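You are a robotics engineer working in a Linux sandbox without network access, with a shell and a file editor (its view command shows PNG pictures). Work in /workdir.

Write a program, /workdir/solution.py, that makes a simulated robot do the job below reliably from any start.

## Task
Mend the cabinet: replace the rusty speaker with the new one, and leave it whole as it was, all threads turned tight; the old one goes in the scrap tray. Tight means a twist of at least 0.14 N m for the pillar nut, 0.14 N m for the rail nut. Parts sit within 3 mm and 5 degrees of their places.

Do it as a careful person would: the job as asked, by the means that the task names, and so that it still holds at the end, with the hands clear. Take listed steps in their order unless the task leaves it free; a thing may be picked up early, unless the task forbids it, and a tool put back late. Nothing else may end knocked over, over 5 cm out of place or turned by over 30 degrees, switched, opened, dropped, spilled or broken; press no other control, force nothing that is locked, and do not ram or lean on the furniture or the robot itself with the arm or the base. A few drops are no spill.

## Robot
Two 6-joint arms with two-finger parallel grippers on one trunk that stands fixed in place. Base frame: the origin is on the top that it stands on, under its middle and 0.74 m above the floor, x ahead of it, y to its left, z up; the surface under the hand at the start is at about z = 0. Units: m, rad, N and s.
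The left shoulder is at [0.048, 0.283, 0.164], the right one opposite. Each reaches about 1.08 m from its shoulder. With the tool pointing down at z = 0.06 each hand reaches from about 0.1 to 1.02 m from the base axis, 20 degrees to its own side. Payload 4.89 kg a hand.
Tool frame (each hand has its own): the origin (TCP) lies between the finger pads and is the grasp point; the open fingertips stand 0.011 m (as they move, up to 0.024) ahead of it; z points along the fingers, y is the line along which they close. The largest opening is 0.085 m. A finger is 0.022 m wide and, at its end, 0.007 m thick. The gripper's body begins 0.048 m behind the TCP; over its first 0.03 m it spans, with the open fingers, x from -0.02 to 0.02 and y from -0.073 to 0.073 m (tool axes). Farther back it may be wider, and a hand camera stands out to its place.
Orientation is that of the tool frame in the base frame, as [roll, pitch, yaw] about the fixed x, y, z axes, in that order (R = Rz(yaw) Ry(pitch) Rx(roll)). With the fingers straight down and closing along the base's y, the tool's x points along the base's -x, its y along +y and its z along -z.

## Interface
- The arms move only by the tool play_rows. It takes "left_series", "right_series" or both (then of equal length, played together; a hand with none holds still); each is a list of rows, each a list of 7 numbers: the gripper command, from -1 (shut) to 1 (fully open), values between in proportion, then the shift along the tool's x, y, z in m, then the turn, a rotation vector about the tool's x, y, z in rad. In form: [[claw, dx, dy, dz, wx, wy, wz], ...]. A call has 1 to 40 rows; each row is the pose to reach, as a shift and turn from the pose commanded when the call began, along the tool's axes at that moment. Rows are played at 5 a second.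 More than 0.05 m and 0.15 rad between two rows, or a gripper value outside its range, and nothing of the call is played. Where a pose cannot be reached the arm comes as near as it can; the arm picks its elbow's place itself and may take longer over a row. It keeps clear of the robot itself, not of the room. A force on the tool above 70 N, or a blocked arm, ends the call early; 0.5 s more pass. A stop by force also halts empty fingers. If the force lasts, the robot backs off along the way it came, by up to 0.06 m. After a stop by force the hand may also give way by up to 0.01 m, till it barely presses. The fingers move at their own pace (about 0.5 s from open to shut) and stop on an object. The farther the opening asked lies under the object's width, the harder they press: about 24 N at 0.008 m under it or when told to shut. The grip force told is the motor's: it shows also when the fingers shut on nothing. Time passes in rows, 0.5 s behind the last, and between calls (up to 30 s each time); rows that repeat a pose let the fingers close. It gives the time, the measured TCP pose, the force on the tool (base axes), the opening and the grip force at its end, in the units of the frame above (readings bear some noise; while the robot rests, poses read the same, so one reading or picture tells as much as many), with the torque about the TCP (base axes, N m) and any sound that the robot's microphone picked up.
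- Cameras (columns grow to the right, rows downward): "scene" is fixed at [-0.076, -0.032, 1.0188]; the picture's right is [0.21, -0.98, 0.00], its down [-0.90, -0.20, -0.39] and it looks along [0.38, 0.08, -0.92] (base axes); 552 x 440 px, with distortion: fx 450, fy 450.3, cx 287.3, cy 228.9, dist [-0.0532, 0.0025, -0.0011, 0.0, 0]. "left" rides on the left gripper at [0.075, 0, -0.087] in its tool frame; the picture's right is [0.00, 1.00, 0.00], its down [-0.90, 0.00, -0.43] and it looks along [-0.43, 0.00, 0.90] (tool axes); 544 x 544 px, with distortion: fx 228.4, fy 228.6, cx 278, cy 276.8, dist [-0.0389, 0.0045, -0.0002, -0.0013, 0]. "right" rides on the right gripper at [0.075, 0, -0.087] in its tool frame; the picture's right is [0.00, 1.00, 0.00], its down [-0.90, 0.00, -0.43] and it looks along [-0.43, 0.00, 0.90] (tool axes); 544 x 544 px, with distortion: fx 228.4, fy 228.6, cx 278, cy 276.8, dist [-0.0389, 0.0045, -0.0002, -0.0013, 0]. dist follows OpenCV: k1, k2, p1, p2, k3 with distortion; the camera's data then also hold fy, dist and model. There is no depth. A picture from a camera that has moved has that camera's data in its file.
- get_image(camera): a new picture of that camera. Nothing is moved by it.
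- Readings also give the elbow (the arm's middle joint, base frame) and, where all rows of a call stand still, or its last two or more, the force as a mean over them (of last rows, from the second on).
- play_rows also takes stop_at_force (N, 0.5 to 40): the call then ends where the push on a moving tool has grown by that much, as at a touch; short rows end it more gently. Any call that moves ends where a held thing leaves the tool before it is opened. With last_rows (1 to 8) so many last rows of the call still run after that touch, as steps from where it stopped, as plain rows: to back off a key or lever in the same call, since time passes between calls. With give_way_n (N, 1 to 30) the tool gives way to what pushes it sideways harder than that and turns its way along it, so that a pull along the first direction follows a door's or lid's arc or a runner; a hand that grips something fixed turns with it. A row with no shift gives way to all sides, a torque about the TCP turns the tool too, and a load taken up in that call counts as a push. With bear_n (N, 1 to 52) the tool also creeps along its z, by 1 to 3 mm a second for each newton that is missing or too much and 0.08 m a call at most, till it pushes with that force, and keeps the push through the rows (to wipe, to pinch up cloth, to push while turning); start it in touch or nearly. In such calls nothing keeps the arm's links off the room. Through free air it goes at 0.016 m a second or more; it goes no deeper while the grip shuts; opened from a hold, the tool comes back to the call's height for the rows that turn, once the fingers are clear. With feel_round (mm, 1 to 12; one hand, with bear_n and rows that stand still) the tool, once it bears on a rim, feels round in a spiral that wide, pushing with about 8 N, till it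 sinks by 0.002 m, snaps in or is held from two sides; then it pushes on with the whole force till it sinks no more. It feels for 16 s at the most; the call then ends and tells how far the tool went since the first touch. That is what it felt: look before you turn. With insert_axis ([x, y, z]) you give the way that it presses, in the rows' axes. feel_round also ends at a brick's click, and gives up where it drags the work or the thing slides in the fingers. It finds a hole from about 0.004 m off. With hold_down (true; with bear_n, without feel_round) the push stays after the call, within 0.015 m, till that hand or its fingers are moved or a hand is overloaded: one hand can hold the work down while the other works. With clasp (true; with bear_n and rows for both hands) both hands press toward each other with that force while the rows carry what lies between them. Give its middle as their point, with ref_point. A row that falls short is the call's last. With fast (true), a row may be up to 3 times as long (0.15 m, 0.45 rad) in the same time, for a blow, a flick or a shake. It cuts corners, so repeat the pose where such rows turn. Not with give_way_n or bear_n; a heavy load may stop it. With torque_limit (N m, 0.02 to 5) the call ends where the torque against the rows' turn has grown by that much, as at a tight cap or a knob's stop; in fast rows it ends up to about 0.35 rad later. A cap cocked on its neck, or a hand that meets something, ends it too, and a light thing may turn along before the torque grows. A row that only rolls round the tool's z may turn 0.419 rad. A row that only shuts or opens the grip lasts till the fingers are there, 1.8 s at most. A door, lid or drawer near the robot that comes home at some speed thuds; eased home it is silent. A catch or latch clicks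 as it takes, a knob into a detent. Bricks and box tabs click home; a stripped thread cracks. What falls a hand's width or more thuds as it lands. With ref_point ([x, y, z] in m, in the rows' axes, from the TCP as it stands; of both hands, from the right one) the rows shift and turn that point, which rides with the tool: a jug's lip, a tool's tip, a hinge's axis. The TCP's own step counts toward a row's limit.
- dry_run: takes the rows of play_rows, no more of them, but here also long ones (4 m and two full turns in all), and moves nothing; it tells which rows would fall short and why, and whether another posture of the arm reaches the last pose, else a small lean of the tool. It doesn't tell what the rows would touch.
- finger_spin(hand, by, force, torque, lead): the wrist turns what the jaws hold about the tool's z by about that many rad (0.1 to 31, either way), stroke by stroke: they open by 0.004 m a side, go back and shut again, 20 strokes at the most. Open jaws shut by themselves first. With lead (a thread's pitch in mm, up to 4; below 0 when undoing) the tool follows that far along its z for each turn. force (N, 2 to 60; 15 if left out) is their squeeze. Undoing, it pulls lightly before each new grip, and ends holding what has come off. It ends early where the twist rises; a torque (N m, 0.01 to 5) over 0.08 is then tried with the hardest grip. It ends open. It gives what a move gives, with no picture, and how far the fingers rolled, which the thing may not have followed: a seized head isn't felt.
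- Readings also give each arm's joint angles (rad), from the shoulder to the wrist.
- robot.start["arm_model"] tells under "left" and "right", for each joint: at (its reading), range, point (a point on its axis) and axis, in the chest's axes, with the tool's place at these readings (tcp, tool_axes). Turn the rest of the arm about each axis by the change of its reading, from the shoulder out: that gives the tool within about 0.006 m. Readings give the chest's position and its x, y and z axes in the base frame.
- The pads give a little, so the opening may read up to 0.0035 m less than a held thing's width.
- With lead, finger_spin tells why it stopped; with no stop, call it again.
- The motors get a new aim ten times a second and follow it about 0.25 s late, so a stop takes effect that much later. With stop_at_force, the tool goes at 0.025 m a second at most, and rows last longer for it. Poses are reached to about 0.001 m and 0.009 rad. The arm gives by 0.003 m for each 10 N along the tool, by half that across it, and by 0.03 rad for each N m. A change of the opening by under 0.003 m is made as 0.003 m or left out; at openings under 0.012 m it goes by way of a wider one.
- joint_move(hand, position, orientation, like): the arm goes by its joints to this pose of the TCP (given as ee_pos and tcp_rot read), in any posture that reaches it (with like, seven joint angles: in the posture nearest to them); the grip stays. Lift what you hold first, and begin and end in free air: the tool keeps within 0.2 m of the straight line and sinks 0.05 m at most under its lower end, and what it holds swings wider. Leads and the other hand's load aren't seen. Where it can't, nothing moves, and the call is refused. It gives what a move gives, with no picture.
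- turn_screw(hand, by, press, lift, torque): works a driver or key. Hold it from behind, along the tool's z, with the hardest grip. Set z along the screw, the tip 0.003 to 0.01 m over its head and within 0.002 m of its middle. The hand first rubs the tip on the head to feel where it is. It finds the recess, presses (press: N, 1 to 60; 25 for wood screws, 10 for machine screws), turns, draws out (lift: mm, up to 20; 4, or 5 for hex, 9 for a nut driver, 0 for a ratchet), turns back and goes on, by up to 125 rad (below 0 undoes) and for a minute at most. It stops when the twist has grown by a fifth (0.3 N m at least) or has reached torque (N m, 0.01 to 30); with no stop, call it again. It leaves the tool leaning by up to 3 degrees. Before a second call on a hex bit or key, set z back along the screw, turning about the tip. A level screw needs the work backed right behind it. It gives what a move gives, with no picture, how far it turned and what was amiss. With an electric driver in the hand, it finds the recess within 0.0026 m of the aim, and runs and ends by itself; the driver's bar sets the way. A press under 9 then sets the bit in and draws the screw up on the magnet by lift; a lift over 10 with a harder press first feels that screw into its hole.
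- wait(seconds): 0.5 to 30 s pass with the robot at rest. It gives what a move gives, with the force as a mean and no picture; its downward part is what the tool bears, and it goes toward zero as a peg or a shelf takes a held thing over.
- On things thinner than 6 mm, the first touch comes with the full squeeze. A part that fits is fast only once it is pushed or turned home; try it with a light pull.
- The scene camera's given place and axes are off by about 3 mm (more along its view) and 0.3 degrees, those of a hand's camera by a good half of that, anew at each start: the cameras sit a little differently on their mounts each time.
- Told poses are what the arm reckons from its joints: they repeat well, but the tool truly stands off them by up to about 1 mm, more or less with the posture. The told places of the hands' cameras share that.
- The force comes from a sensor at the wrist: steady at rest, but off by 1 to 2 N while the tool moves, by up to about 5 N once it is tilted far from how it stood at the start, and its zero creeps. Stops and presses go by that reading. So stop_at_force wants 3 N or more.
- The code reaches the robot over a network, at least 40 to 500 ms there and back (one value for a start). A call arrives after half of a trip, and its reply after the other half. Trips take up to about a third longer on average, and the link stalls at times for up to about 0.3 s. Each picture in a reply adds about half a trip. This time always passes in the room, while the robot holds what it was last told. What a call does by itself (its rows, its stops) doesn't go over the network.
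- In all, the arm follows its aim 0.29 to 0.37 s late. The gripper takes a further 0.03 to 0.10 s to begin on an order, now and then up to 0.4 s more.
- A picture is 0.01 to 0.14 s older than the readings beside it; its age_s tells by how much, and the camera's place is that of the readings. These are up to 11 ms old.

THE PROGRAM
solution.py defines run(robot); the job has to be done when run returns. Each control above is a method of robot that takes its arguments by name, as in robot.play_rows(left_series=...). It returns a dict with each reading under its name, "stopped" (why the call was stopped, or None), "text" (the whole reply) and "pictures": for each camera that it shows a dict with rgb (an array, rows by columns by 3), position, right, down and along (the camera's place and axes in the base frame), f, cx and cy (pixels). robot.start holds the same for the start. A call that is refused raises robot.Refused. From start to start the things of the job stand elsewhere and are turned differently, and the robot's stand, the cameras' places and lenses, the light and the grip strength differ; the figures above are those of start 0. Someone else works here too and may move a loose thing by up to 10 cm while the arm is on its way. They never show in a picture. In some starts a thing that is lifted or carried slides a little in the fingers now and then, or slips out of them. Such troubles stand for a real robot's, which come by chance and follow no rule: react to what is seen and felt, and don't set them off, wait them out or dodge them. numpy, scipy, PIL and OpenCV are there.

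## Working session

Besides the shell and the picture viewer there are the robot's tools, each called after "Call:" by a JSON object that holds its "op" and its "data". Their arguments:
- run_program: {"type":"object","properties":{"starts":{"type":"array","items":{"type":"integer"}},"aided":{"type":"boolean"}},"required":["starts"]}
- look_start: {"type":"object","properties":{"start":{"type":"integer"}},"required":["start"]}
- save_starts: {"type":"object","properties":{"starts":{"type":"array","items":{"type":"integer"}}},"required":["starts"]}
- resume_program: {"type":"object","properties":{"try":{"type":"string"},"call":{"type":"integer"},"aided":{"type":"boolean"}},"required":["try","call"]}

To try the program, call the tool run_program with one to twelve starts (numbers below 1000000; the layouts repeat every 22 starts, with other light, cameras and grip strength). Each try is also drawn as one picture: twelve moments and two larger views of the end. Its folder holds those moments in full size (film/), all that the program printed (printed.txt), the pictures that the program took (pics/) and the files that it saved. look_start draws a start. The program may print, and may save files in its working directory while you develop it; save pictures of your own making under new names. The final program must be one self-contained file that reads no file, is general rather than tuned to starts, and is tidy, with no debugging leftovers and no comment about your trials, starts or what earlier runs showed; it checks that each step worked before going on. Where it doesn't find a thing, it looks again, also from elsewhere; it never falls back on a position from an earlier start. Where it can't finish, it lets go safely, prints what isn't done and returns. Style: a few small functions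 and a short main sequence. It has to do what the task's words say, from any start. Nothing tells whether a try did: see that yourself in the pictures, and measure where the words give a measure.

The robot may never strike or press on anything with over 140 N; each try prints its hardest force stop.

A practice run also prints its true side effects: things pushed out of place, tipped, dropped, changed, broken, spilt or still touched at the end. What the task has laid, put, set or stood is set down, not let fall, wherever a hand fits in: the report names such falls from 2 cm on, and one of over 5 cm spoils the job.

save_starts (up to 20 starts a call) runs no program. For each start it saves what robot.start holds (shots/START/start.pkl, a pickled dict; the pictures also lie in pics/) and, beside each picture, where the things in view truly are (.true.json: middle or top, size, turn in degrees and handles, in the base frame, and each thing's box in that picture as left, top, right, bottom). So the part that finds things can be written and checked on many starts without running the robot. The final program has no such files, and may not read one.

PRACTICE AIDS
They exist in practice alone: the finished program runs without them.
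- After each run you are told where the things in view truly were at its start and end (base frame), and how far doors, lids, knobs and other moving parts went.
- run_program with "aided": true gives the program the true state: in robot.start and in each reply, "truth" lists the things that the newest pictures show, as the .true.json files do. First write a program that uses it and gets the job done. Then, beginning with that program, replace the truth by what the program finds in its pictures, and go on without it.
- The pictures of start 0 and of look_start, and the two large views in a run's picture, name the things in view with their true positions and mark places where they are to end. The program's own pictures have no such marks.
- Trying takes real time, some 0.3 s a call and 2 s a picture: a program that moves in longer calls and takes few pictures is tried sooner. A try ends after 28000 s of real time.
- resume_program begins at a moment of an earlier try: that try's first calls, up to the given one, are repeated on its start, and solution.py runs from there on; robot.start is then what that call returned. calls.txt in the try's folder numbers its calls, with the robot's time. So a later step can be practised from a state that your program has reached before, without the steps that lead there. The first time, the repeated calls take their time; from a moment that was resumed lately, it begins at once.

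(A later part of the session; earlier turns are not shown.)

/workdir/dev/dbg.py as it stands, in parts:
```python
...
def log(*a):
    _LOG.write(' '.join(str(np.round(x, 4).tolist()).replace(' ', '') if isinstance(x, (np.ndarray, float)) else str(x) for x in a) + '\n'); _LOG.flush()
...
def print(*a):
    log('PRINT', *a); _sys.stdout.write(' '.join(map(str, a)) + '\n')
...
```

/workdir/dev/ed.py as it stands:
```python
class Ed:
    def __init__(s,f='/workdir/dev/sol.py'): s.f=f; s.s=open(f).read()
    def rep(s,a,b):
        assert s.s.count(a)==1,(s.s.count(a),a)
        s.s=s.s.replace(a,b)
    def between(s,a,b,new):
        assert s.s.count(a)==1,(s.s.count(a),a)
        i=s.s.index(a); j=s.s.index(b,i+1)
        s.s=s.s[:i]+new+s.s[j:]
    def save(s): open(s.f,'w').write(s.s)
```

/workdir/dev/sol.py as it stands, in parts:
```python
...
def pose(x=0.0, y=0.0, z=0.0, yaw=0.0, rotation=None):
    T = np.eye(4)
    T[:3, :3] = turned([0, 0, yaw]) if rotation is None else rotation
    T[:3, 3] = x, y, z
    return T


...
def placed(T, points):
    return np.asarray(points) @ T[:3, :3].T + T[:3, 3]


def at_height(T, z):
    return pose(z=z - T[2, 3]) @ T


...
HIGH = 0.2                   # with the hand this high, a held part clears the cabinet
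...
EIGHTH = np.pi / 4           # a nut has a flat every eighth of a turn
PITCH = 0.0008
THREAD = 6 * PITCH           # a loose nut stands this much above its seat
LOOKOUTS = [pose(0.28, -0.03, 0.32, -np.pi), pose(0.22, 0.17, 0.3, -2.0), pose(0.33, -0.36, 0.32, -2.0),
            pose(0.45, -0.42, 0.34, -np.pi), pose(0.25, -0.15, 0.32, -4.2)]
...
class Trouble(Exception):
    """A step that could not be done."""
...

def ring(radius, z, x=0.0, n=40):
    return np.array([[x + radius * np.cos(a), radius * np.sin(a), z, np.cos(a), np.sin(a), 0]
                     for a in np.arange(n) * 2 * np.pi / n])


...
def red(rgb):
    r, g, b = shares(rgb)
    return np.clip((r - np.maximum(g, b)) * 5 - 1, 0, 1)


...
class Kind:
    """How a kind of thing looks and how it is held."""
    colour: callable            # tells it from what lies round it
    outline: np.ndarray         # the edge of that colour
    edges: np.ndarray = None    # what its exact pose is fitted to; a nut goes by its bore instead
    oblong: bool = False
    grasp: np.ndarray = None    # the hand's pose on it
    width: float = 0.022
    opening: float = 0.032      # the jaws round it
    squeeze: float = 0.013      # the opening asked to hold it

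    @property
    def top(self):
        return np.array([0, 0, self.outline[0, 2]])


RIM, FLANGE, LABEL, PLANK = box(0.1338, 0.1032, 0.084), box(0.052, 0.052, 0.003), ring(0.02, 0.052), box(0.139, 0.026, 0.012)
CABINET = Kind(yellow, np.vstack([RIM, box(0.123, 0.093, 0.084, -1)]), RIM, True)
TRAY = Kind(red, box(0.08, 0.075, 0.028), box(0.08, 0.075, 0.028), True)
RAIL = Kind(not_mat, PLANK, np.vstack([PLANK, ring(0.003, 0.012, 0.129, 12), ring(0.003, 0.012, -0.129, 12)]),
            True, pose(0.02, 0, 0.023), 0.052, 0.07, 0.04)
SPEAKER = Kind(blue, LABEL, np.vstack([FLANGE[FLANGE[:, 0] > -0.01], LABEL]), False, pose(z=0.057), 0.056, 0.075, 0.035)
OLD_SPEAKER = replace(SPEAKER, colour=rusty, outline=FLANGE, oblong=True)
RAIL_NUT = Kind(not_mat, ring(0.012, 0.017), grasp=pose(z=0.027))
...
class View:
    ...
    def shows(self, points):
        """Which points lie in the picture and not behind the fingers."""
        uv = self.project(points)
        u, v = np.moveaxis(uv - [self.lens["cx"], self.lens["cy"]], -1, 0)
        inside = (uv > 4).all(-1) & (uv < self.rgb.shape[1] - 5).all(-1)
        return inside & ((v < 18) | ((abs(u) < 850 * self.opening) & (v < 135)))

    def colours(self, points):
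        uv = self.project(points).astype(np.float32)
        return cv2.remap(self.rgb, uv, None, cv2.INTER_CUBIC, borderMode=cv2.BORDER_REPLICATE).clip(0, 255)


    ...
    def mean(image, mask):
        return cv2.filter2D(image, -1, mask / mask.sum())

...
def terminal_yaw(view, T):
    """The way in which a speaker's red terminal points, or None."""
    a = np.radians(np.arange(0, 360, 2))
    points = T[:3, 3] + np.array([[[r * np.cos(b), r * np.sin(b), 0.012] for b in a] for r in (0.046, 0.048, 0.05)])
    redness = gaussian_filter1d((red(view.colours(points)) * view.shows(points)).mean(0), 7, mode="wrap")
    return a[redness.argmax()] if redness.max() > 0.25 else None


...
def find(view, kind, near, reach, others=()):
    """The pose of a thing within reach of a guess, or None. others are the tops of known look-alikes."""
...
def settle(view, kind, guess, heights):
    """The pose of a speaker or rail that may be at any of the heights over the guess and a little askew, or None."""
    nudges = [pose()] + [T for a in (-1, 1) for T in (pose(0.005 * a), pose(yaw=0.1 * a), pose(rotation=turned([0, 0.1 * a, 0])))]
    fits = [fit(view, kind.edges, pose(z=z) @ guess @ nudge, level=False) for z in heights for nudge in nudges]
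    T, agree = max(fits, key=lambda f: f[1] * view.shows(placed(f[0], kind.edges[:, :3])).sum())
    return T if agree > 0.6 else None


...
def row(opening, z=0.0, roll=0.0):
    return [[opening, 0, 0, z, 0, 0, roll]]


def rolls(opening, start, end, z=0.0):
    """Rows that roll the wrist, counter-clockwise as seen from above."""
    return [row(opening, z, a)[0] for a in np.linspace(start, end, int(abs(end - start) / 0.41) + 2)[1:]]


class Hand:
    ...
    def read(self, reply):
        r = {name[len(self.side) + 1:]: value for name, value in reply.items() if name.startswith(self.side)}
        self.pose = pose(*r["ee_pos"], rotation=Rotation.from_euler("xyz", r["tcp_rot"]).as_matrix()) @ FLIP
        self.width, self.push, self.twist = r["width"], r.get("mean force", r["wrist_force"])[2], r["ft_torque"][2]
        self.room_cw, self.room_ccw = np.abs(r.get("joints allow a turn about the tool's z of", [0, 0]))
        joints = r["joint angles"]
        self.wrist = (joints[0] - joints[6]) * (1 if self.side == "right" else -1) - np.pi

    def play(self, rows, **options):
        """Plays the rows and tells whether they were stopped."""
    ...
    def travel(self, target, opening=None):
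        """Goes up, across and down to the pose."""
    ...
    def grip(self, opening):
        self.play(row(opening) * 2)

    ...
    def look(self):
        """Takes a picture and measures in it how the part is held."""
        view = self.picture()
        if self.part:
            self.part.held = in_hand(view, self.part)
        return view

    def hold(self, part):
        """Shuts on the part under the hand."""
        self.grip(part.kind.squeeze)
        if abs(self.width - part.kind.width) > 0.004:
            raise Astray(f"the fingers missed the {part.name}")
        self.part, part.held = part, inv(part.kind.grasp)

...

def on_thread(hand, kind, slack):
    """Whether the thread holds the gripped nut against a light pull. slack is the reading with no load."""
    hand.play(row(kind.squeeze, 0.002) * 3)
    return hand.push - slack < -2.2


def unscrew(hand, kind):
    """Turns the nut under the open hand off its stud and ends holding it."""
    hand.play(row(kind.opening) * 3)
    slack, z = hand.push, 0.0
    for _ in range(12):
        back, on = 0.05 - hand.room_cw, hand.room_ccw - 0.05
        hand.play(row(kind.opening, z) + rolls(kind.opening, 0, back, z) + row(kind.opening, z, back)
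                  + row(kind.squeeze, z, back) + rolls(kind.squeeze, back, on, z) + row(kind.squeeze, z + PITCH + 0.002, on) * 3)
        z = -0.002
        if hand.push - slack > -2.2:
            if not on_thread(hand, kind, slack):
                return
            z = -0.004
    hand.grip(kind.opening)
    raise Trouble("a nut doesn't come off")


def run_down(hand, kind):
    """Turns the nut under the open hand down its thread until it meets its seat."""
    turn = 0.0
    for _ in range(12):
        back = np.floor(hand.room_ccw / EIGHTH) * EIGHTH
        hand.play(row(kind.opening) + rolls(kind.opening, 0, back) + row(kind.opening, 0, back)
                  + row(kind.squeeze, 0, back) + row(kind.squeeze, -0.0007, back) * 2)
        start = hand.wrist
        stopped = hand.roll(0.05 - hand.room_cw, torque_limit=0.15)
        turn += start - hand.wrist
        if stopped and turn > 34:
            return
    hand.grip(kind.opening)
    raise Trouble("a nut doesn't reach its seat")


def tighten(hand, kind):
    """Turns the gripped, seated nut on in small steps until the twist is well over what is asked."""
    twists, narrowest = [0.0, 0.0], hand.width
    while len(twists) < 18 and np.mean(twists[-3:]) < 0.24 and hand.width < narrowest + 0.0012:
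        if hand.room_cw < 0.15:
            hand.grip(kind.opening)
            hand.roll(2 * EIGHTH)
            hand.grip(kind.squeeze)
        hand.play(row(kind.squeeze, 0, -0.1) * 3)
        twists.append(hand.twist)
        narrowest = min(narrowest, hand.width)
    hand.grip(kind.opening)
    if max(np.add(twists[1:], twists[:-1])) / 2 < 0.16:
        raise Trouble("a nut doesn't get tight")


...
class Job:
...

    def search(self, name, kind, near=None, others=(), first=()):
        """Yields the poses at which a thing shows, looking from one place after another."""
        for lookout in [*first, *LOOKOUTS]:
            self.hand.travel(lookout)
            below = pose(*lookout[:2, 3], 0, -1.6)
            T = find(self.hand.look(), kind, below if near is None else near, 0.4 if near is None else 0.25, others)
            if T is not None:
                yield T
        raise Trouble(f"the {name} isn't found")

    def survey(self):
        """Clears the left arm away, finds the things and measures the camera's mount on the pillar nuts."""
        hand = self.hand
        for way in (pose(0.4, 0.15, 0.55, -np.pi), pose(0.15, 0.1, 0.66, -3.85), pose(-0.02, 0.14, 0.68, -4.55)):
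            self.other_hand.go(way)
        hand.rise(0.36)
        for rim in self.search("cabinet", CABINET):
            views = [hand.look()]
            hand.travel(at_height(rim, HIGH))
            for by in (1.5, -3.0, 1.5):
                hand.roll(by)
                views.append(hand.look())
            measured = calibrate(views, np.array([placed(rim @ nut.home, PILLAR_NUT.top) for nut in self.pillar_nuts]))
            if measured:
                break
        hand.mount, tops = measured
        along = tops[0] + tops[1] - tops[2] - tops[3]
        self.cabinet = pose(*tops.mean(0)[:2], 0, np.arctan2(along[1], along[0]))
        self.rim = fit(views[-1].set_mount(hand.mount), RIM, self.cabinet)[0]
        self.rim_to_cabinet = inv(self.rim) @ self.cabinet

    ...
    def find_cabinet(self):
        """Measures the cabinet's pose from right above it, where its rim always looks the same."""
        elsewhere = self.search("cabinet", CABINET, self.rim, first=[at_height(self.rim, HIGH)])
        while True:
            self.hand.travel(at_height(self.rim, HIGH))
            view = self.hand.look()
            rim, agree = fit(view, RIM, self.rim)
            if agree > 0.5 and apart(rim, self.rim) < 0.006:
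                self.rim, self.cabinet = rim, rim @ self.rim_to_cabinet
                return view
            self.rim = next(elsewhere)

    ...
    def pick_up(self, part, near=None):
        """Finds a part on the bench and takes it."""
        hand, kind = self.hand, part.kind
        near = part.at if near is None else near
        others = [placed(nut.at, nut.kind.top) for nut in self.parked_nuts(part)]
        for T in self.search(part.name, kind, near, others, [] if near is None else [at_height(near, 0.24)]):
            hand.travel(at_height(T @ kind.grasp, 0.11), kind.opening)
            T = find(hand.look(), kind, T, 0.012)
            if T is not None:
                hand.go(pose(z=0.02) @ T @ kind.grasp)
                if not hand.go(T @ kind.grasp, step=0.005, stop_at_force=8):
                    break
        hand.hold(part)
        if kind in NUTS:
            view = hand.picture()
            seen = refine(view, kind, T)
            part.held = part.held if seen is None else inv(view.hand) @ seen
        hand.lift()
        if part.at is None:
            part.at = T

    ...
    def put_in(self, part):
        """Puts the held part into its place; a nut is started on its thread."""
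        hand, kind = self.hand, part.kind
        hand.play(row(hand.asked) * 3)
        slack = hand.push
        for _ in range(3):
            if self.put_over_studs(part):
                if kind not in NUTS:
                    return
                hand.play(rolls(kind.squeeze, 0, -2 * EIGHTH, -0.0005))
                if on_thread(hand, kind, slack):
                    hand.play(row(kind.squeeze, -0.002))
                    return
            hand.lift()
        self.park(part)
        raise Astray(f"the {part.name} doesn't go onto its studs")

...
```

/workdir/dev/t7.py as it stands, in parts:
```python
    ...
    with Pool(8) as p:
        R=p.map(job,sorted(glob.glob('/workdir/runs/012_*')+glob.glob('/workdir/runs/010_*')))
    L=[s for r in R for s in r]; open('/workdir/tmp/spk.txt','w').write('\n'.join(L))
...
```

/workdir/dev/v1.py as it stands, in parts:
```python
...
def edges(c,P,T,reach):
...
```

View /workdir/tmp/a.png

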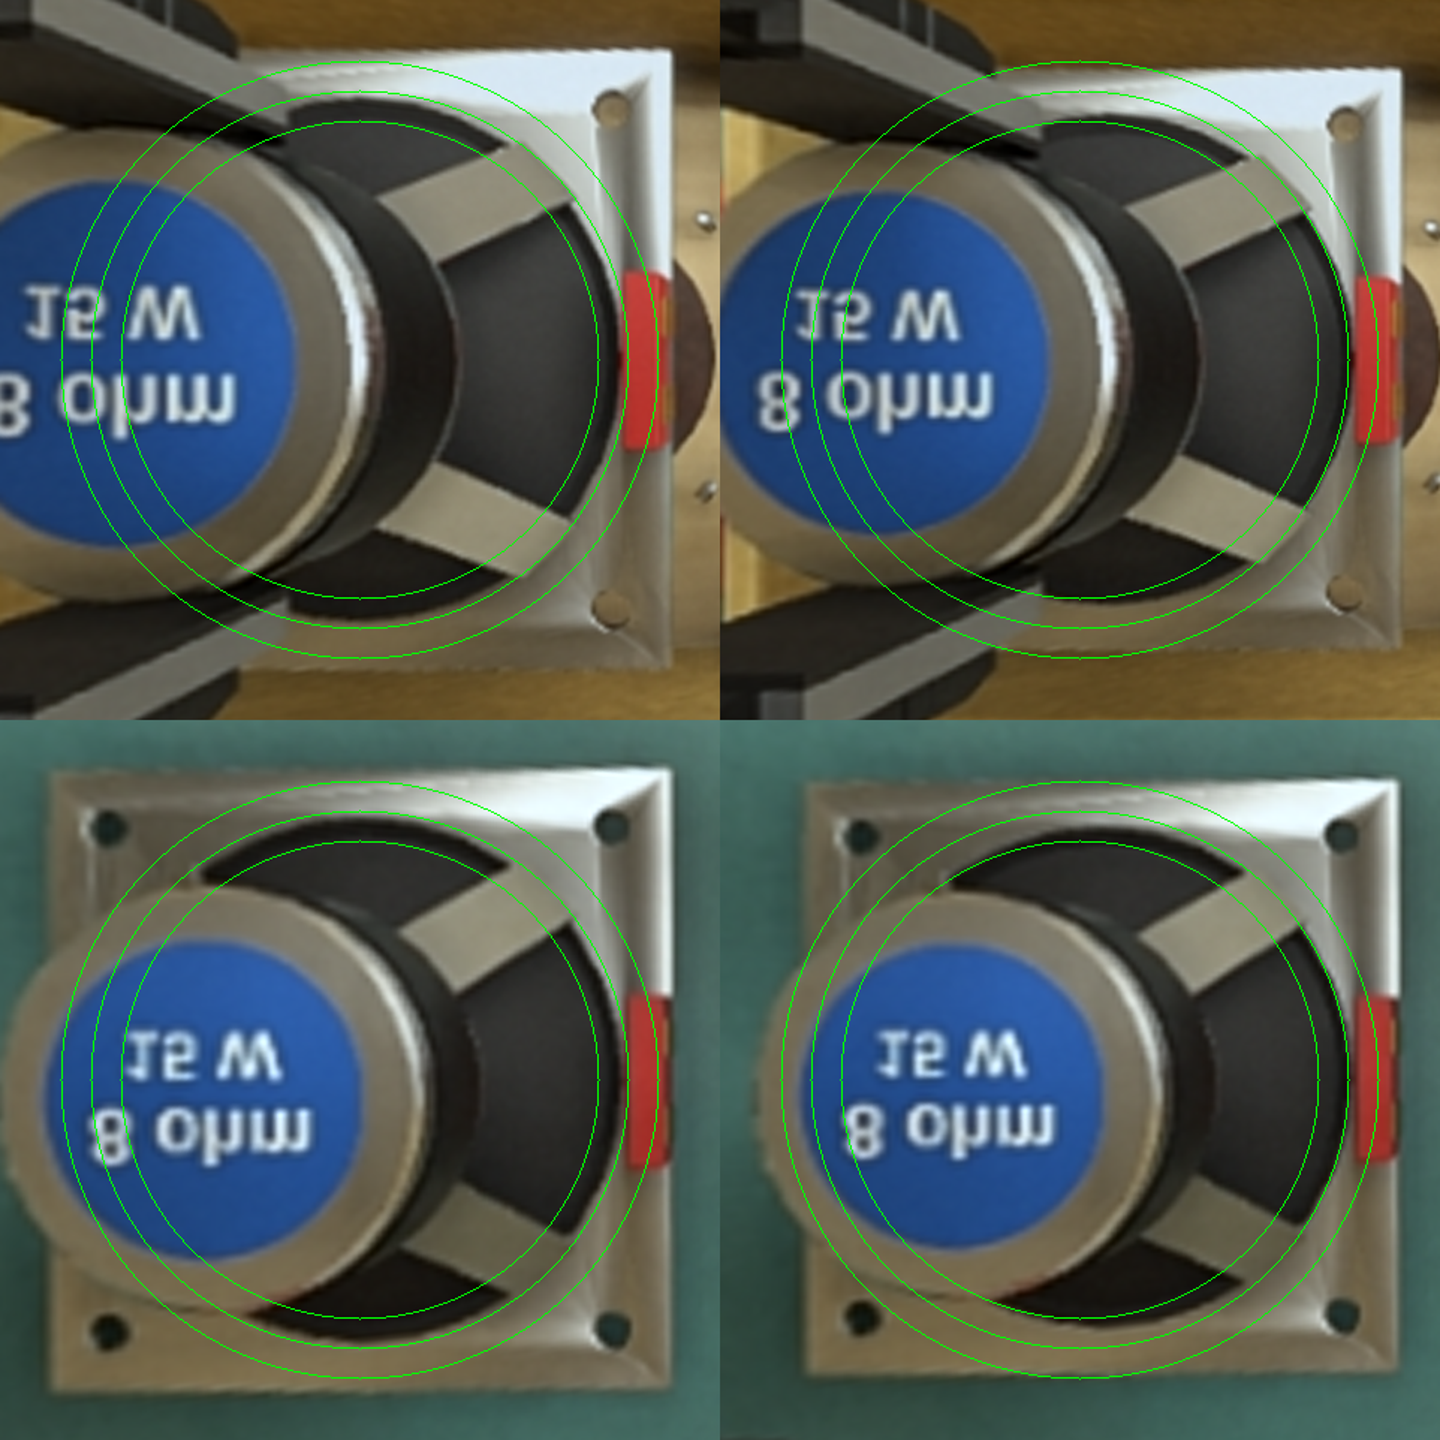

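```bash
cd /workdir && cp dev/sol.py dev/sol_v2.py && cat > tmp/e.py <<'E'
import sys; sys.path.insert(0,'/workdir/dev')
from ed import Ed
e=Ed()
e.rep('''def ring(radius, z, x=0.0, n=40):
    return np.array([[x + radius * np.cos(a), radius * np.sin(a), z, np.cos(a), np.sin(a), 0]
                     for a in np.arange(n) * 2 * np.pi / n])
''','''def ring(radius, z, x=0.0, y=0.0, degrees=range(0, 360, 9)):
    return np.array([[x + radius * np.cos(a), y + radius * np.sin(a), z, np.cos(a), np.sin(a), 0] for a in np.radians(degrees)])


def hole(x, y, z):
    return ring(0.003, z, x, y, range(0, 360, 30))
''')
e.between('''    opening: float = 0.032''','''
    @property
    def top''','''    opening: float = 0.032      # the jaws round it
''')
e.between('''RAIL = Kind(''','''OLD_SPEAKER =''','''RAIL = Kind(not_mat, PLANK, np.vstack([PLANK, hole(0.129, 0, 0.012), hole(-0.129, 0, 0.012)]), True, pose(0.02, 0, 0.023), 0.052, 0.07)
CONE = ring(0.0436, 0.003, degrees=[a for a in range(-96, 97, 4) if not 30 < abs(a) < 58])
SPEAKER = Kind(blue, LABEL, np.vstack([FLANGE[FLANGE[:, 0] > -0.01], LABEL, CONE, hole(0.042, 0.042, 0.003), hole(0.042, -0.042, 0.003)]),
               False, pose(z=0.057), 0.056, 0.075)
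''')
e.rep('''PITCH = 0.0008
''','''PITCH = 0.0008
SHUT, SLIPPING = 0.0, 0.013  # openings asked: the hardest grip, and one that slips on a nut before its thread strips
''')
e.rep('''for r in (0.046, 0.048, 0.05)])
    redness = gaussian_filter1d((red(view.colours(points)) * view.shows(points)).mean(0), 7, mode="wrap")
    return a[redness.argmax()] if redness.max() > 0.25 else None''','''for r in (0.047, 0.0495, 0.052)])
    redness = gaussian_filter1d((red(view.colours(points)) * view.shows(points)).max(0), 7, mode="wrap")
    return a[redness.argmax()] if redness.max() > 0.2 else None''')
e.rep('''    T, agree = max(fits, key=lambda f: f[1] * view.shows(placed(f[0], kind.edges[:, :3])).sum())
''','''    counts = [agree * view.shows(placed(T, kind.edges[:, :3])).sum() for T, agree in fits]
    T, agree = fits[np.argmax(counts) if max(counts) > 1.06 * counts[0] else 0]
''')
e.rep('''        self.grip(part.kind.squeeze)
''','''        self.grip(SHUT)
''')
e.rep('''def on_thread(hand, kind, slack):''','''def on_thread(hand, slack):''')
e.rep('''    hand.play(row(kind.squeeze, 0.002) * 3)''','''    hand.play(row(SHUT, 0.002) * 3)''')
e.rep('''row(kind.squeeze, z, back) + rolls(kind.squeeze, back, on, z) + row(kind.squeeze, z + PITCH''','''row(SHUT, z, back) + rolls(SHUT, back, on, z) + row(SHUT, z + PITCH''')
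e.rep('''not on_thread(hand, kind, slack)''','''not on_thread(hand, slack)''')
e.rep('''row(kind.squeeze, 0, back) + row(kind.squeeze, -0.0007, back) * 2''','''row(SLIPPING, 0, back) + row(SLIPPING, -0.0007, back) * 2''')
e.rep('''            hand.grip(kind.squeeze)
        hand.play(row(kind.squeeze, 0, -0.1) * 3)''','''            hand.grip(SHUT)
        hand.play(row(SHUT, 0, -0.1) * 3)''')
e.rep('''                hand.play(rolls(kind.squeeze, 0, -2 * EIGHTH, -0.0005))
                if on_thread(hand, kind, slack):
                    hand.play(row(kind.squeeze, -0.002))''','''                hand.play(rolls(SHUT, 0, -2 * EIGHTH, -0.0005))
                if on_thread(hand, slack):
                    hand.play(row(SHUT, -0.002))''')
e.save()
E
python3 tmp/e.py && grep -n squeeze dev/sol.py; cd dev && sed -i "s/^def hole.*//; s/^variants=.*/variants={'new':SPEAKER.edges}/" t7.py && sed -i "s/+glob.glob('\/workdir\/runs\/010_\*')/+glob.glob('\/workdir\/runs\/010_*')/" t7.py && time python3 t7.py && grep start59 ../tmp/spk.txt | cut -c1-200 | head -30
```

```text
new 156 agree [0.78 0.86 0.91] margin [0.7  0.76 0.83 0.86]
012_start59 222 scrap.loo | new (1.0 -0.1 -56.6 | 0.06 -0.73 -0.43) a0.94 m0.59
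012_start59 223 set_down. | new (1.0 -0.1 -56.6 | 0.05 -0.72 -0.43) a0.94 m0.60
012_start59 242 find_cabi | new (0.2 -0.1 -56.5 | -0.00 -0.04 0.07) a0.93 m0.83
012_start59 244 line_up.l | new (0.2 -0.2 -56.7 | -0.12 -0.29 -0.03) a0.89 m0.74
012_start59 246 line_up.l | new (0.1 -0.2 -56.7 | -0.14 -0.20 0.02) a0.89 m0.73
012_start59 248 line_up.l | new (0.1 -0.2 -56.7 | -0.14 -0.24 -0.02) a0.90 m0.82
012_start59 250 line_up.l | new (0.2 -0.2 -56.7 | -0.11 -0.30 0.01) a0.87 m0.72
012_start59 253 put_over_ | new (-0.3 0.3 -56.0 | 0.57 0.78 -0.12) a0.78 m0.75
012_start59 257 find_cabi | new (-0.3 0.4 -56.1 | 0.64 0.63 -0.40) a0.95 m0.67
012_start59 259 line_up.l | new (-0.3 0.3 -56.1 | 0.56 0.59 -0.52) a0.88 m0.71
012_start59 261 line_up.l | new (-0.3 0.3 -56.0 | 0.53 0.79 -0.48) a0.88 m0.66
012_start59 263 put_over_ | new (-0.2 0.3 -56.0 | 0.51 0.51 -0.34) a0.86 m0.75
012_start59 267 find_cabi | new (-0.2 0.4 -56.1 | 0.63 0.54 -0.32) a0.95 m0.66
012_start59 269 line_up.l | new (-0.1 0.3 -56.0 | 0.53 0.45 -0.43) a0.88 m0.73
012_start59 271 line_up.l | new (-0.1 0.3 -56.1 | 0.55 0.35 -0.47) a0.89 m0.83
012_start59 273 put_over_ | new (-0.2 0.3 -56.1 | 0.53 0.34 -0.37) a0.89 m0.72
012_start59 277 set_down. | new (-0.3 0.2 -55.9 | 0.54 0.71 -0.36) a0.91 m0.69
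012_start59 303 find_cabi | new (0.3 -0.4 -57.0 | -0.52 -0.27 0.01) a0.93 m0.71
012_start59 305 line_up.l | new (0.1 -0.6 -57.1 | -0.65 -0.19 0.17) a0.90 m0.70
012_start59 307 line_up.l | new (0.2 -0.6 -57.0 | -0.65 -0.15 0.11) a0.91 m0.72
012_start59 309 line_up.l | new (0.2 -0.6 -57.1 | -0.67 -0.22 0.09) a0.91 m0.70
012_start59 311 line_up.l | new (0.1 -0.6 -57.0 | -0.68 -0.17 0.12) a0.89 m0.72
012_start59 313 put_over_ | new (-0.2 -0.5 -57.2 | -0.59 0.05 0.01) a0.86 m0.74
real	1m3.987s
user	1m53.628s
sys	0m2.935s
```

```bash
cd /workdir && for s in 55 57; do grep -B16 -A12 "fingers missed" runs/012_start$s/log.txt | grep -v "= agree\|= fit\|= refine\|= settle\|= bore" | cut -c1-210; echo; done
```

```text
    = stands_at True
490 rise.go.play t1155 [189.5,-64.4,200.5] q-1.77 F [-0.3,1.5,-0.2] T [-0.22,-0.06,-0.01] w70.0 g0   
491 travel.go.play t1157 [299.8,-259.7,239.2] q-1.80 F [-0.1,1.5,0.4] T [-0.23,-0.03,0.02] w70.0 g0   
492 search.look.picture LOOK 
    = find (300.2 -259.8 0.0 | 0.00 0.00 -103.13)
493 travel.go.play t1159 [300.7,-260.0,200.4] q-1.80 F [0.2,1.6,0.6] T [-0.25,0.01,0.03] w31.9 g0   
494 travel.go.play t1160 [300.6,-260.6,110.6] q-1.80 F [0.1,0.7,0.5] T [-0.13,-0.01,0.01] w31.9 g0   
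495 pick_up.look.picture LOOK 
    = find (299.7 -259.3 0.0 | 0.00 0.00 -103.13)
496 pick_up.go.play t1162 [300.1,-258.4,47.8] q-1.80 F [0.0,1.6,0.4] T [-0.25,-0.05,0.02] w31.9 g0   
497 pick_up.go.play t1164 [300.5,-259.0,26.7] q-1.80 F [-0.1,1.1,-0.1] T [-0.17,-0.04,0.01] w31.9 g0 {'stop_at_force': 8}  
498 hold.grip.play t1165 [300.5,-259.0,26.8] q-1.80 F [-0.0,1.1,-0.0] T [-0.18,-0.02,0.02] w13.2 g0   
PRINT the fingers missed the rail nut
499 let_go.grip.play t1166 [300.5,-259.0,26.8] q-1.80 F [-0.1,1.1,-0.0] T [-0.18,-0.04,0.02] w31.9 g0   
500 rise.go.play t1168 [300.1,-259.0,199.9] q-1.80 F [-0.7,1.2,0.2] T [-0.18,-0.14,0.0] w31.9 g0   
501 travel.go.play t1169 [300.6,-258.9,240.7] q-1.80 F [-0.3,1.2,-0.3] T [-0.2,-0.06,0.0] w31.9 g0   
502 search.look.picture LOOK rail nut [366,-291,9] y-35 t0
    = find (365.8 -291.9 0.0 | 0.00 0.00 -103.13)
503 travel.go.play t1171 [366.3,-292.6,200.2] q-1.80 F [-0.4,1.5,0.2] T [-0.22,-0.11,0.01] w31.9 g0   
504 travel.go.play t1172 [366.7,-292.7,110.1] q-1.80 F [-0.6,1.8,-0.1] T [-0.26,-0.11,0.03] w31.9 g0   
505 pick_up.look.picture LOOK 

459 fasten.roll.play t1024 [217.5,26.5,114.2] q-1.41 F [0.4,-0.5,-0.8] T [0.1,0.04,-0.02] w32.4 g0   
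460 rise.go.play t1026 [217.5,26.6,199.8] q-1.41 F [0.5,-0.1,-1.0] T [0.03,0.06,-0.01] w32.4 g0   
461 travel.go.play t1029 [475.7,-476.7,239.7] q-0.81 F [0.4,-0.1,-0.5] T [0.02,0.05,-0.02] w32.4 g0   
462 search.look.picture LOOK pillar n [217,27,50] y-41 t0
    = find (480.5 -475.1 -0.0 | -0.00 -0.00 -45.95)
463 travel.go.play t1032 [495.7,-489.7,200.2] q-0.80 F [0.3,0.3,-0.2] T [-0.02,0.03,0.0] w70.4 g0   
464 travel.go.play t1034 [495.9,-489.2,110.3] q-0.80 F [0.6,-0.1,-0.3] T [0.03,0.08,0.01] w70.4 g0   
465 pick_up.look.picture LOOK 
    = find (480.1 -474.5 -0.0 | 0.00 -0.00 -45.92)
466 pick_up.go.play t1035 [493.7,-489.2,42.6] q-0.80 F [0.3,-0.3,-0.2] T [0.06,0.03,-0.01] w70.4 g0   
467 pick_up.go.play t1037 [494.7,-489.4,23.1] q-0.80 F [0.3,0.0,-0.1] T [0.01,0.03,0.0] w70.4 g0 {'stop_at_force': 8}  
468 hold.grip.play t1038 [494.6,-489.4,23.2] q-0.80 F [0.4,-0.2,-0.3] T [0.06,0.03,0.0] w40.4 g0   
PRINT the fingers missed the rail
469 let_go.grip.play t1040 [494.7,-489.4,23.2] q-0.80 F [0.3,-0.2,-0.3] T [0.06,0.04,0.0] w70.4 g0   
470 rise.go.play t1041 [493.9,-489.2,200.1] q-0.80 F [0.3,-0.3,-0.7] T [0.06,0.03,-0.02] w70.4 g0   
471 travel.go.play t1042 [495.0,-490.2,240.5] q-0.80 F [0.7,0.2,-0.8] T [-0.01,0.1,-0.02] w70.4 g0   
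472 search.look.picture LOOK back rai [524,-396,6] y-50 t0
    = find (523.0 -397.5 -0.0 | 0.00 -0.00 -49.50)
473 travel.go.play t1046 [537.4,-411.9,199.2] q-0.87 F [0.4,-0.1,-0.2] T [0.04,0.03,-0.02] w70.4 g0   
474 travel.go.play t1047 [537.0,-412.5,110.2] q-0.87 F [0.5,-0.3,-0.5] T [0.05,0.06,-0.01] w70.4 g0   
475 pick_up.look.picture LOOK 
```

```bash
cd /workdir && cat > dev/ana.py <<'E'
import sys,re,glob,collections,numpy as np
for d in sys.argv[1:]:
    L=open(d+'/log.txt').read().split('\n')
    tw=[];cur=[];g=''
    for l in L:
        if 'tighten.play' in l:
            m=re.search(r'T \[[^,]*,[^,]*,([^\]]*)\] w(\S+) g(\S+)',l); cur.append(float(m.group(1))); g=m.group(3)
        elif cur and 'tighten.grip' in l and 'w3' in l: tw.append(max(np.add(cur[1:],cur[:-1])/2) if len(cur)>1 else cur[0]); cur=[]
    print('==',d,'grip',g,'twist',np.round(tw,2).tolist(),'feel',sum('feel_round' in l for l in L),'looks',sum('line_up.look' in l for l in L))
    last=None
    for i,l in enumerate(L):
        if ' LOOK' in l: look=l
        if 'hold.grip' in l: last=None
        if '= in_hand' in l:
            v=np.array([float(x) for x in re.sub(r'[()|]',' ',l).split()[2:]])
            nom=min((-23,-27,-57,-66),key=lambda n:abs(n-v[2]))
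            if (last is None and (abs(v[2]-nom)>2.5 or abs(v[3:]).max()>2)) or (last is not None and (np.abs(v-last)[:3].max()>1.5 or np.abs(v-last)[3:].max()>1.5)): print('    slide',look.split()[0],look.split()[1][:14],None if last is None else last.tolist(),'->',v.tolist(),look.split('LOOK')[1][:50])
            last=v
        if l.startswith('PRINT'): print('  ',l[:150])
E
python3 dev/ana.py runs/012* runs/010*
```

```text
== runs/012_start48 grip 33 twist [0.26, 0.29, 0.29, 0.3, 0.28, 0.35] feel 1 looks 26
   PRINT The speaker is replaced and all nuts are tight.
== runs/012_start49 grip 33 twist [0.26, 0.32, 0.28, 0.27, 0.3, 0.26] feel 1 looks 23
   PRINT The speaker is replaced and all nuts are tight.
== runs/012_start50 grip 32 twist [0.28, 0.3, 0.32, 0.3, 0.3, 0.31] feel 0 looks 23
    slide 484 find_cabinet.l None -> [-19.7, 0.1, -27.6, -0.43, -2.93, -0.13]  back rai [212,17,180] y-88 t3
   PRINT The speaker is replaced and all nuts are tight.
== runs/012_start51 grip 22 twist [0.19, 0.2, 0.19, 0.16] feel 0 looks 11
    slide 270 line_up.look.p [0.2, 0.0, -66.1, 0.08, 0.0, -0.09] -> [0.2, 0.0, -63.7, 0.08, 0.0, -0.09]  pillar n [246,-84,73] y5 t0
   PRINT Stopped: a nut doesn't get tight. Not done: install pillar nut, install rail, install rail nut, install rail nut
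== runs/012_start52 grip 43 twist [0.3, 0.34, 0.3, 0.26, 0.26, 0.33] feel 1 looks 26
    slide 221 scrap.look.pic None -> [0.5, -0.2, -60.2, 0.03, -0.27, -0.36]  rusty sp [244,252,72] y-91 t0
   PRINT The speaker is replaced and all nuts are tight.
== runs/012_start53 grip 33 twist [0.3, 0.33, 0.26, 0.32, 0.27, 0.24] feel 0 looks 27
   PRINT The speaker is replaced and all nuts are tight.
== runs/012_start54 grip 34 twist [0.33, 0.28, 0.3, 0.26, 0.26, 0.3] feel 0 looks 22
   PRINT The speaker is replaced and all nuts are tight.
== runs/012_start55 grip 43 twist [0.28, 0.29, 0.28, 0.3, 0.27, 0.32] feel 0 looks 22
    slide 85 set_down.look. None -> [-18.6, 0.2, -29.8, 0.95, -4.29, -0.28]  back rai [479,-477,177] y-46 t4
   PRINT the fingers missed the rail nut
   PRINT The speaker is replaced and all nuts are tight.
== runs/012_start56 grip 20 twist [0.27, 0.2, 0.22, 0.22, 0.24, 0.26] feel 1 looks 23
   PRINT The speaker is replaced and all nuts are tight.
== runs/012_start57 grip 29 twist [0.28, 0.26, 0.28, 0.24, 0.24, 0.3] feel 2 looks 21
   PRINT the fingers missed the rail
   PRINT The speaker is replaced and all nuts are tight.
== runs/012_start58 grip  twist [] feel 0 looks 0
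   PRINT Stopped: the new speaker isn't found. Not done: install new speaker, install pillar nut, install pillar nut, install pillar nut, install pillar 
== runs/012_start59 grip 32 twist [0.27, 0.27, 0.26, 0.26, 0.32, 0.3] feel 2 looks 29
    slide 250 line_up.look.p [0.1, -0.3, -56.7, -0.28, -0.14, 0.21] -> [-2.2, 0.9, -58.0, 0.96, 1.23, -2.5]  new spea [203,-32,65] y-97 t0
    slide 257 find_cabinet.l [-2.1, 1.8, -57.0, 2.19, 1.79, -3.5] -> [-0.3, 0.5, -56.0, 0.86, 0.64, -0.43]  new spea [203,-32,169] y-97 t1
    slide 263 put_over_studs [-0.3, 0.0, -55.9, 0.2, 0.76, -0.45] -> [-2.4, 1.4, -57.2, 1.68, 1.97, -2.9]  new spea [204,-31,52] y-97 t0
    slide 267 find_cabinet.l [-2.4, 1.4, -57.2, 1.68, 1.97, -2.9] -> [-0.3, 0.5, -56.1, 0.77, 0.53, -0.31]  new spea [204,-31,170] y-97 t1
    slide 273 put_over_studs [-0.1, -0.1, -55.8, 0.08, 0.54, -0.41] -> [-2.3, 1.3, -57.2, 1.63, 1.85, -2.76]  new spea [204,-31,52] y-97 t1
    slide 277 set_down.look. [-2.3, 1.3, -57.2, 1.63, 1.85, -2.76] -> [-0.4, 0.2, -56.0, 0.52, 0.81, -0.3]  new spea [30,206,168] y-85 t2
   PRINT the new speaker doesn't go onto its studs
    slide 307 line_up.look.p [-0.0, -0.7, -57.2, -0.75, -0.14, 0.39] -> [-2.1, 0.5, -58.3, 0.48, 1.18, -2.37]  new spea [204,-32,64] y-97 t0
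    slide 311 line_up.look.p [-2.1, 0.5, -58.3, 0.42, 1.2, -2.24] -> [0.0, -0.6, -57.2, -0.73, -0.25, 0.34]  new spea [203,-33,66] y-95 t2
   PRINT The speaker is replaced and all nuts are tight.
== runs/010_start30 grip 29 twist [0.26, 0.32, 0.26, 0.31, 0.32, 0.28] feel 0 looks 25
    slide 100 park.set_down. None -> [0.0, 0.0, -74.1, 0.0, 0.0, 0.0]  practice [192,-64,54] y-88 t0; pillar n [136,-25,
    slide 125 park.set_down. None -> [0.0, 0.0, -73.9, 0.0, 0.0, 0.0]  practice [192,-65,54] y-88 t0; pillar n [321,-395
    slide 150 park.set_down. None -> [0.0, 0.0, -72.8, 0.0, 0.0, 0.0]  practice [192,-65,54] y-87 t0; pillar n [329,-439
    slide 175 park.set_down. None -> [0.0, 0.0, -74.3, 0.0, 0.0, 0.0]  pillar n [336,-485,158] y-36 t1
    slide 235 put_over_studs None -> [-1.3, 0.1, -74.1, 0.34, 0.14, 0.36]  pillar n [178,-64,155] y-10 t1
    slide 283 put_over_studs None -> [0.9, -0.0, -75.6, 0.14, -0.08, -0.06]  pillar n [178,-65,155] y-21 t0
    slide 340 put_over_studs None -> [0.7, -0.2, -74.0, 0.04, -0.23, 0.26]  
    slide 395 put_over_studs None -> [-0.3, -0.3, -73.7, -0.1, 0.22, -0.07]  pillar n [177,-66,157] y-21 t1
    slide 534 put_over_studs None -> [0.4, -0.7, -31.9, -0.13, -0.03, -0.29]  rail nut [177,-65,177] y-23 t1
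   PRINT The speaker is replaced and all nuts are tight.
== runs/010_start40 grip 35 twist [0.36, 0.32, 0.26, 0.32, 0.24, 0.28] feel 0 looks 23
   PRINT the pillar nut slipped out of the fingers
    slide 121 park.set_down. None -> [0.0, 0.0, -74.1, 0.0, 0.0, 0.0]  pillar n [315,-349,155] y-175 t1
    slide 146 park.set_down. None -> [0.0, 0.0, -73.1, 0.0, 0.0, 0.0]  practice [203,-13,54] y-92 t0; pillar n [150,31,5
    slide 171 park.set_down. None -> [0.0, 0.0, -72.6, 0.0, 0.0, 0.0]  pillar n [327,-440,157] y-37 t0; rusty sp [190,-1
    slide 196 park.set_down. None -> [0.0, 0.0, -73.5, 0.0, 0.0, 0.0]  pillar n [337,-484,154] y-36 t0
    slide 258 put_over_studs None -> [-0.1, -0.0, -73.3, -0.07, -0.07, 0.42]  pillar n [189,-13,156] y-164 t1
    slide 305 put_over_studs None -> [0.3, -0.2, -74.2, -0.25, -0.02, 0.03]  pillar n [189,-13,158] y-46 t1
    slide 358 put_over_studs None -> [-1.0, 0.1, -74.0, 0.07, 0.13, 0.05]  pillar n [190,-13,157] y-26 t1
    slide 415 put_over_studs None -> [-0.4, -0.1, -74.0, -0.15, 0.03, -0.07]  pillar n [189,-14,158] y-25 t1
    slide 471 put_over_studs None -> [-20.4, -0.0, -27.4, -0.26, -2.53, 0.02]  back rai [190,7,178] y-92 t2
   PRINT The speaker is replaced and all nuts are tight.
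== runs/010_start41 grip 29 twist [0.26, 0.27, 0.27, 0.32, 0.31, 0.28] feel 1 looks 25
    slide 61 park.set_down. None -> [0.0, 0.0, -29.6, 0.0, 0.0, 0.0]  rail nut [306,-306,180] y-57 t1
    slide 101 park.set_down. None -> [0.0, 0.0, -72.6, 0.0, 0.0, 0.0]  practice [224,-16,54] y-91 t0; pillar n [170,27,5
    slide 126 park.set_down. None -> [0.0, 0.0, -73.5, 0.0, 0.0, 0.0]  pillar n [320,-396,156] y-37 t0; rusty sp [211,-1
    slide 151 park.set_down. None -> [0.0, 0.0, -73.9, 0.0, 0.0, 0.0]  pillar n [328,-440,158] y-37 t1
    slide 176 park.set_down. None -> [0.0, 0.0, -74.0, 0.0, 0.0, 0.0]  pillar n [333,-486,159] y-37 t1
    slide 242 put_over_studs None -> [0.7, -0.1, -73.2, -0.29, -0.09, 0.14]  pillar n [210,-16,158] y-24 t1
    slide 300 put_over_studs None -> [0.7, -0.1, -73.7, -0.38, -0.09, 0.45]  pillar n [209,-17,157] y-24 t1
    slide 355 put_over_studs None -> [-0.1, 0.2, -74.0, -0.11, 0.11, -0.33]  pillar n [211,-15,156] y-26 t1
    slide 413 put_over_studs None -> [0.3, 0.0, -74.0, -0.24, -0.09, 0.26]  pillar n [209,-16,156] y-25 t1
   PRINT The speaker is replaced and all nuts are tight.
== runs/010_start42 grip 45 twist [0.29, 0.3, 0.33, 0.29, 0.29, 0.27] feel 0 looks 24
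    slide 100 park.set_down. None -> [0.0, 0.0, -73.5, 0.0, 0.0, 0.0]  pillar n [314,-351,156] y-74 t0
    slide 125 park.set_down. None -> [0.0, 0.0, -73.9, 0.0, 0.0, 0.0]  pillar n [322,-396,156] y-23 t0
    slide 150 park.set_down. None -> [0.0, 0.0, -73.8, 0.0, 0.0, 0.0]  practice [217,-36,54] y-81 t0; pillar n [328,-441
    slide 175 park.set_down. None -> [0.0, 0.0, -76.3, 0.0, 0.0, 0.0]  pillar n [335,-486,157] y-37 t1
    slide 237 put_over_studs None -> [-0.4, -0.4, -73.7, -0.14, -0.18, -0.02]  pillar n [203,-37,156] y-52 t0
    slide 290 put_over_studs None -> [0.3, -0.4, -70.9, -0.06, -0.09, 0.37]  pillar n [203,-38,158] y8 t0
    slide 343 put_over_studs None -> [-0.1, -0.2, -73.8, 0.06, -0.15, 0.18]  pillar n [203,-38,157] y-52 t0
    slide 398 put_over_studs None -> [0.1, -0.0, -73.8, 0.29, -0.15, -0.38]  pillar n [204,-38,155] y-16 t0
   PRINT The speaker is replaced and all nuts are tight.
== runs/010_start43 grip 28 twist [0.26, 0.3, 0.27, 0.29, 0.31, 0.28] feel 1 looks 19
    slide 61 park.set_down. None -> [0.0, 0.0, -30.4, 0.0, 0.0, 0.0]  rail nut [307,-305,180] y-67 t0
    slide 101 park.set_down. None -> [0.0, 0.0, -74.6, 0.0, 0.0, 0.0]  pillar n [269,-5,50] y-109 t0; pillar n [162,-57,
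    slide 126 park.set_down. None -> [0.0, 0.0, -74.2, 0.0, 0.0, 0.0]  pillar n [322,-393,157] y-59 t0
    slide 151 park.set_down. None -> [0.0, 0.0, -75.6, 0.0, 0.0, 0.0]  pillar n [328,-440,158] y-59 t0
    slide 176 park.set_down. None -> [0.0, 0.0, -74.8, 0.0, 0.0, 0.0]  pillar n [336,-485,158] y-37 t0
    slide 236 put_over_studs None -> [0.1, -0.4, -73.6, -0.02, -0.16, 0.2]  pillar n [215,-30,157] y-43 t0
    slide 293 put_over_studs None -> [0.2, -0.3, -73.7, 0.04, -0.15, -0.0]  pillar n [215,-30,156] y-65 t0
    slide 346 put_over_studs None -> [-0.2, -0.1, -73.7, 0.21, -0.18, -0.13]  pillar n [214,-29,155] y-65 t0
    slide 395 put_over_studs None -> [-0.4, -0.4, -73.5, -0.04, 0.05, -0.17]  pillar n [213,-31,157] y-43 t0
   PRINT The speaker is replaced and all nuts are tight.
== runs/010_start44 grip 22 twist [0.22, 0.22, 0.21, 0.24, 0.2, 0.25] feel 2 looks 18
    slide 101 park.set_down. None -> [0.0, 0.0, -72.7, 0.0, 0.0, 0.0]  practice [199,-43,54] y-96 t0; pillar n [315,-349
    slide 126 park.set_down. None -> [0.0, 0.0, -74.0, 0.0, 0.0, 0.0]  pillar n [233,-5,50] y-96 t0; pillar n [320,-396,
    slide 151 park.set_down. None -> [0.0, 0.0, -73.3, 0.0, 0.0, 0.0]  pillar n [329,-439,157] y-36 t0; rusty sp [186,-4
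    slide 176 park.set_down. None -> [0.0, 0.0, -73.7, 0.0, 0.0, 0.0]  pillar n [335,-485,157] y-36 t1
    slide 242 put_over_studs None -> [-1.6, -0.3, -74.6, 0.12, 0.24, 0.01]  pillar n [187,-41,157] y-30 t0
    slide 295 put_over_studs None -> [0.1, -0.3, -74.3, 0.12, -0.41, 0.24]  pillar n [185,-41,155] y-29 t1
    slide 345 put_over_studs None -> [-0.4, -0.3, -73.9, 0.04, 0.09, 0.05]  pillar n [185,-42,156] y-29 t0
    slide 395 put_over_studs None -> [-0.3, -0.1, -73.8, 0.35, 0.03, 0.16]  pillar n [184,-43,155] y-29 t1
   PRINT The speaker is replaced and all nuts are tight.
== runs/010_start45 grip 30 twist [0.29, 0.29, 0.27, 0.24, 0.25, 0.24] feel 0 looks 22
    slide 100 park.set_down. None -> [0.0, 0.0, -72.5, 0.0, 0.0, 0.0]  pillar n [313,-349,157] y-14 t1
    slide 125 park.set_down. None -> [0.0, 0.0, -73.9, 0.0, 0.0, 0.0]  pillar n [320,-395,157] y-58 t0
    slide 150 park.set_down. None -> [0.0, 0.0, -73.1, 0.0, 0.0, 0.0]  pillar n [329,-438,160] y-36 t1
    slide 175 park.set_down. None -> [0.0, 0.0, -73.7, 0.0, 0.0, 0.0]  pillar n [334,-484,158] y-37 t0
    slide 239 put_over_studs None -> [0.2, 0.1, -74.1, -0.06, 0.04, 0.04]  pillar n [204,-28,157] y-3 t0
    slide 286 put_over_studs None -> [0.5, -0.1, -74.1, -0.26, 0.06, 0.19]  pillar n [202,-29,157] y-47 t1
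    slide 333 put_over_studs None -> [0.2, 0.3, -74.1, 0.12, -0.19, -0.08]  pillar n [203,-29,155] y-26 t0
    slide 388 put_over_studs None -> [0.1, 0.3, -73.8, 0.08, -0.31, -0.35]  pillar n [203,-28,155] y-27 t1
   PRINT The speaker is replaced and all nuts are tight.
== runs/010_start46 grip 24 twist [0.24, 0.3, 0.24, 0.26, 0.29, 0.28] feel 1 looks 17
    slide 100 park.set_down. None -> [0.0, 0.0, -76.3, 0.0, 0.0, 0.0]  pillar n [314,-350,154] y-13 t1
    slide 125 park.set_down. None -> [0.0, 0.0, -71.5, 0.0, 0.0, 0.0]  pillar n [321,-394,157] y-45 t2
    slide 150 park.set_down. None -> [0.0, 0.0, -74.7, 0.0, 0.0, 0.0]  practice [197,-34,54] y-88 t0; pillar n [329,-439
    slide 175 park.set_down. None -> [0.0, 0.0, -73.4, 0.0, 0.0, 0.0]  pillar n [337,-484,158] y-36 t0
    slide 216 put_over_studs None -> [0.3, -0.1, -63.4, 0.18, -0.22, -5.34]  new spea [185,-35,162] y-93 t0
    slide 241 put_over_studs None -> [0.1, 0.0, -74.4, 0.19, -0.31, 0.3]  pillar n [183,-35,155] y2 t0
    slide 293 put_over_studs None -> [-0.6, -0.3, -73.4, -0.09, -0.05, 0.26]  pillar n [185,-34,157] y-30 t0
    slide 343 put_over_studs None -> [-0.3, -0.1, -73.8, 0.1, 0.12, -0.04]  pillar n [184,-35,157] y-43 t0
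    slide 391 put_over_studs None -> [-1.3, -0.2, -74.3, 0.04, 0.37, 0.36]  pillar n [183,-36,159] y-20 t1
    slide 445 put_over_studs [-20.9, -0.2, -23.2, -0.23, -0.1, -0.09] -> [-20.5, -0.2, -28.4, -0.24, -3.09, -0.05]  back rai [185,-35,117] y-88 t3
   PRINT the fingers missed the rail nut
   PRINT The speaker is replaced and all nuts are tight.
```

```bash
cd /workdir && cat > tmp/e.py <<'E'
import sys; sys.path.insert(0,'/workdir/dev')
from ed import Ed
e=Ed()
e.rep('''    counts = [agree * view.shows(placed(T, kind.edges[:, :3])).sum() for T, agree in fits]
    T, agree = fits[np.argmax(counts) if max(counts) > 1.06 * counts[0] else 0]
''','''    T, agree = max(fits, key=lambda f: f[1] * view.shows(placed(f[0], kind.edges[:, :3])).sum())
''')
e.between('''    def search(self''','''    def survey''','''    def search(self, name, kind, near=None, others=()):
        """Yields the poses at which a thing shows, looking first where it was last seen, then from one place after another."""
        last = near
        for lookout in LOOKOUTS * 2:
            for place in [lookout] if last is None else [at_height(last, 0.24), lookout]:
                self.hand.travel(place)
                guess, reach = (pose(*place[:2, 3], 0, -1.6), 0.4) if near is None else (near, 0.25)
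                last = find(self.hand.look(), kind, guess, reach, others)
                if last is not None:
                    yield last
                    break
        raise Trouble(f"the {name} isn't found")

''')
e.rep('''self.search("cabinet", CABINET, self.rim, first=[at_height(self.rim, HIGH)])''','''self.search("cabinet", CABINET, self.rim)''')
e.rep('''self.search(part.name, kind, near, others, [] if near is None else [at_height(near, 0.24)])''','''self.search(part.name, kind, near, others)''')
e.rep('''find(hand.look(), kind, T, 0.012)''','''find(hand.look(), kind, T, 0.02)''')
e.save()
E
python3 tmp/e.py && cat dev/sol.py dev/dbg.py > solution.py
```

```text
(no output)
```

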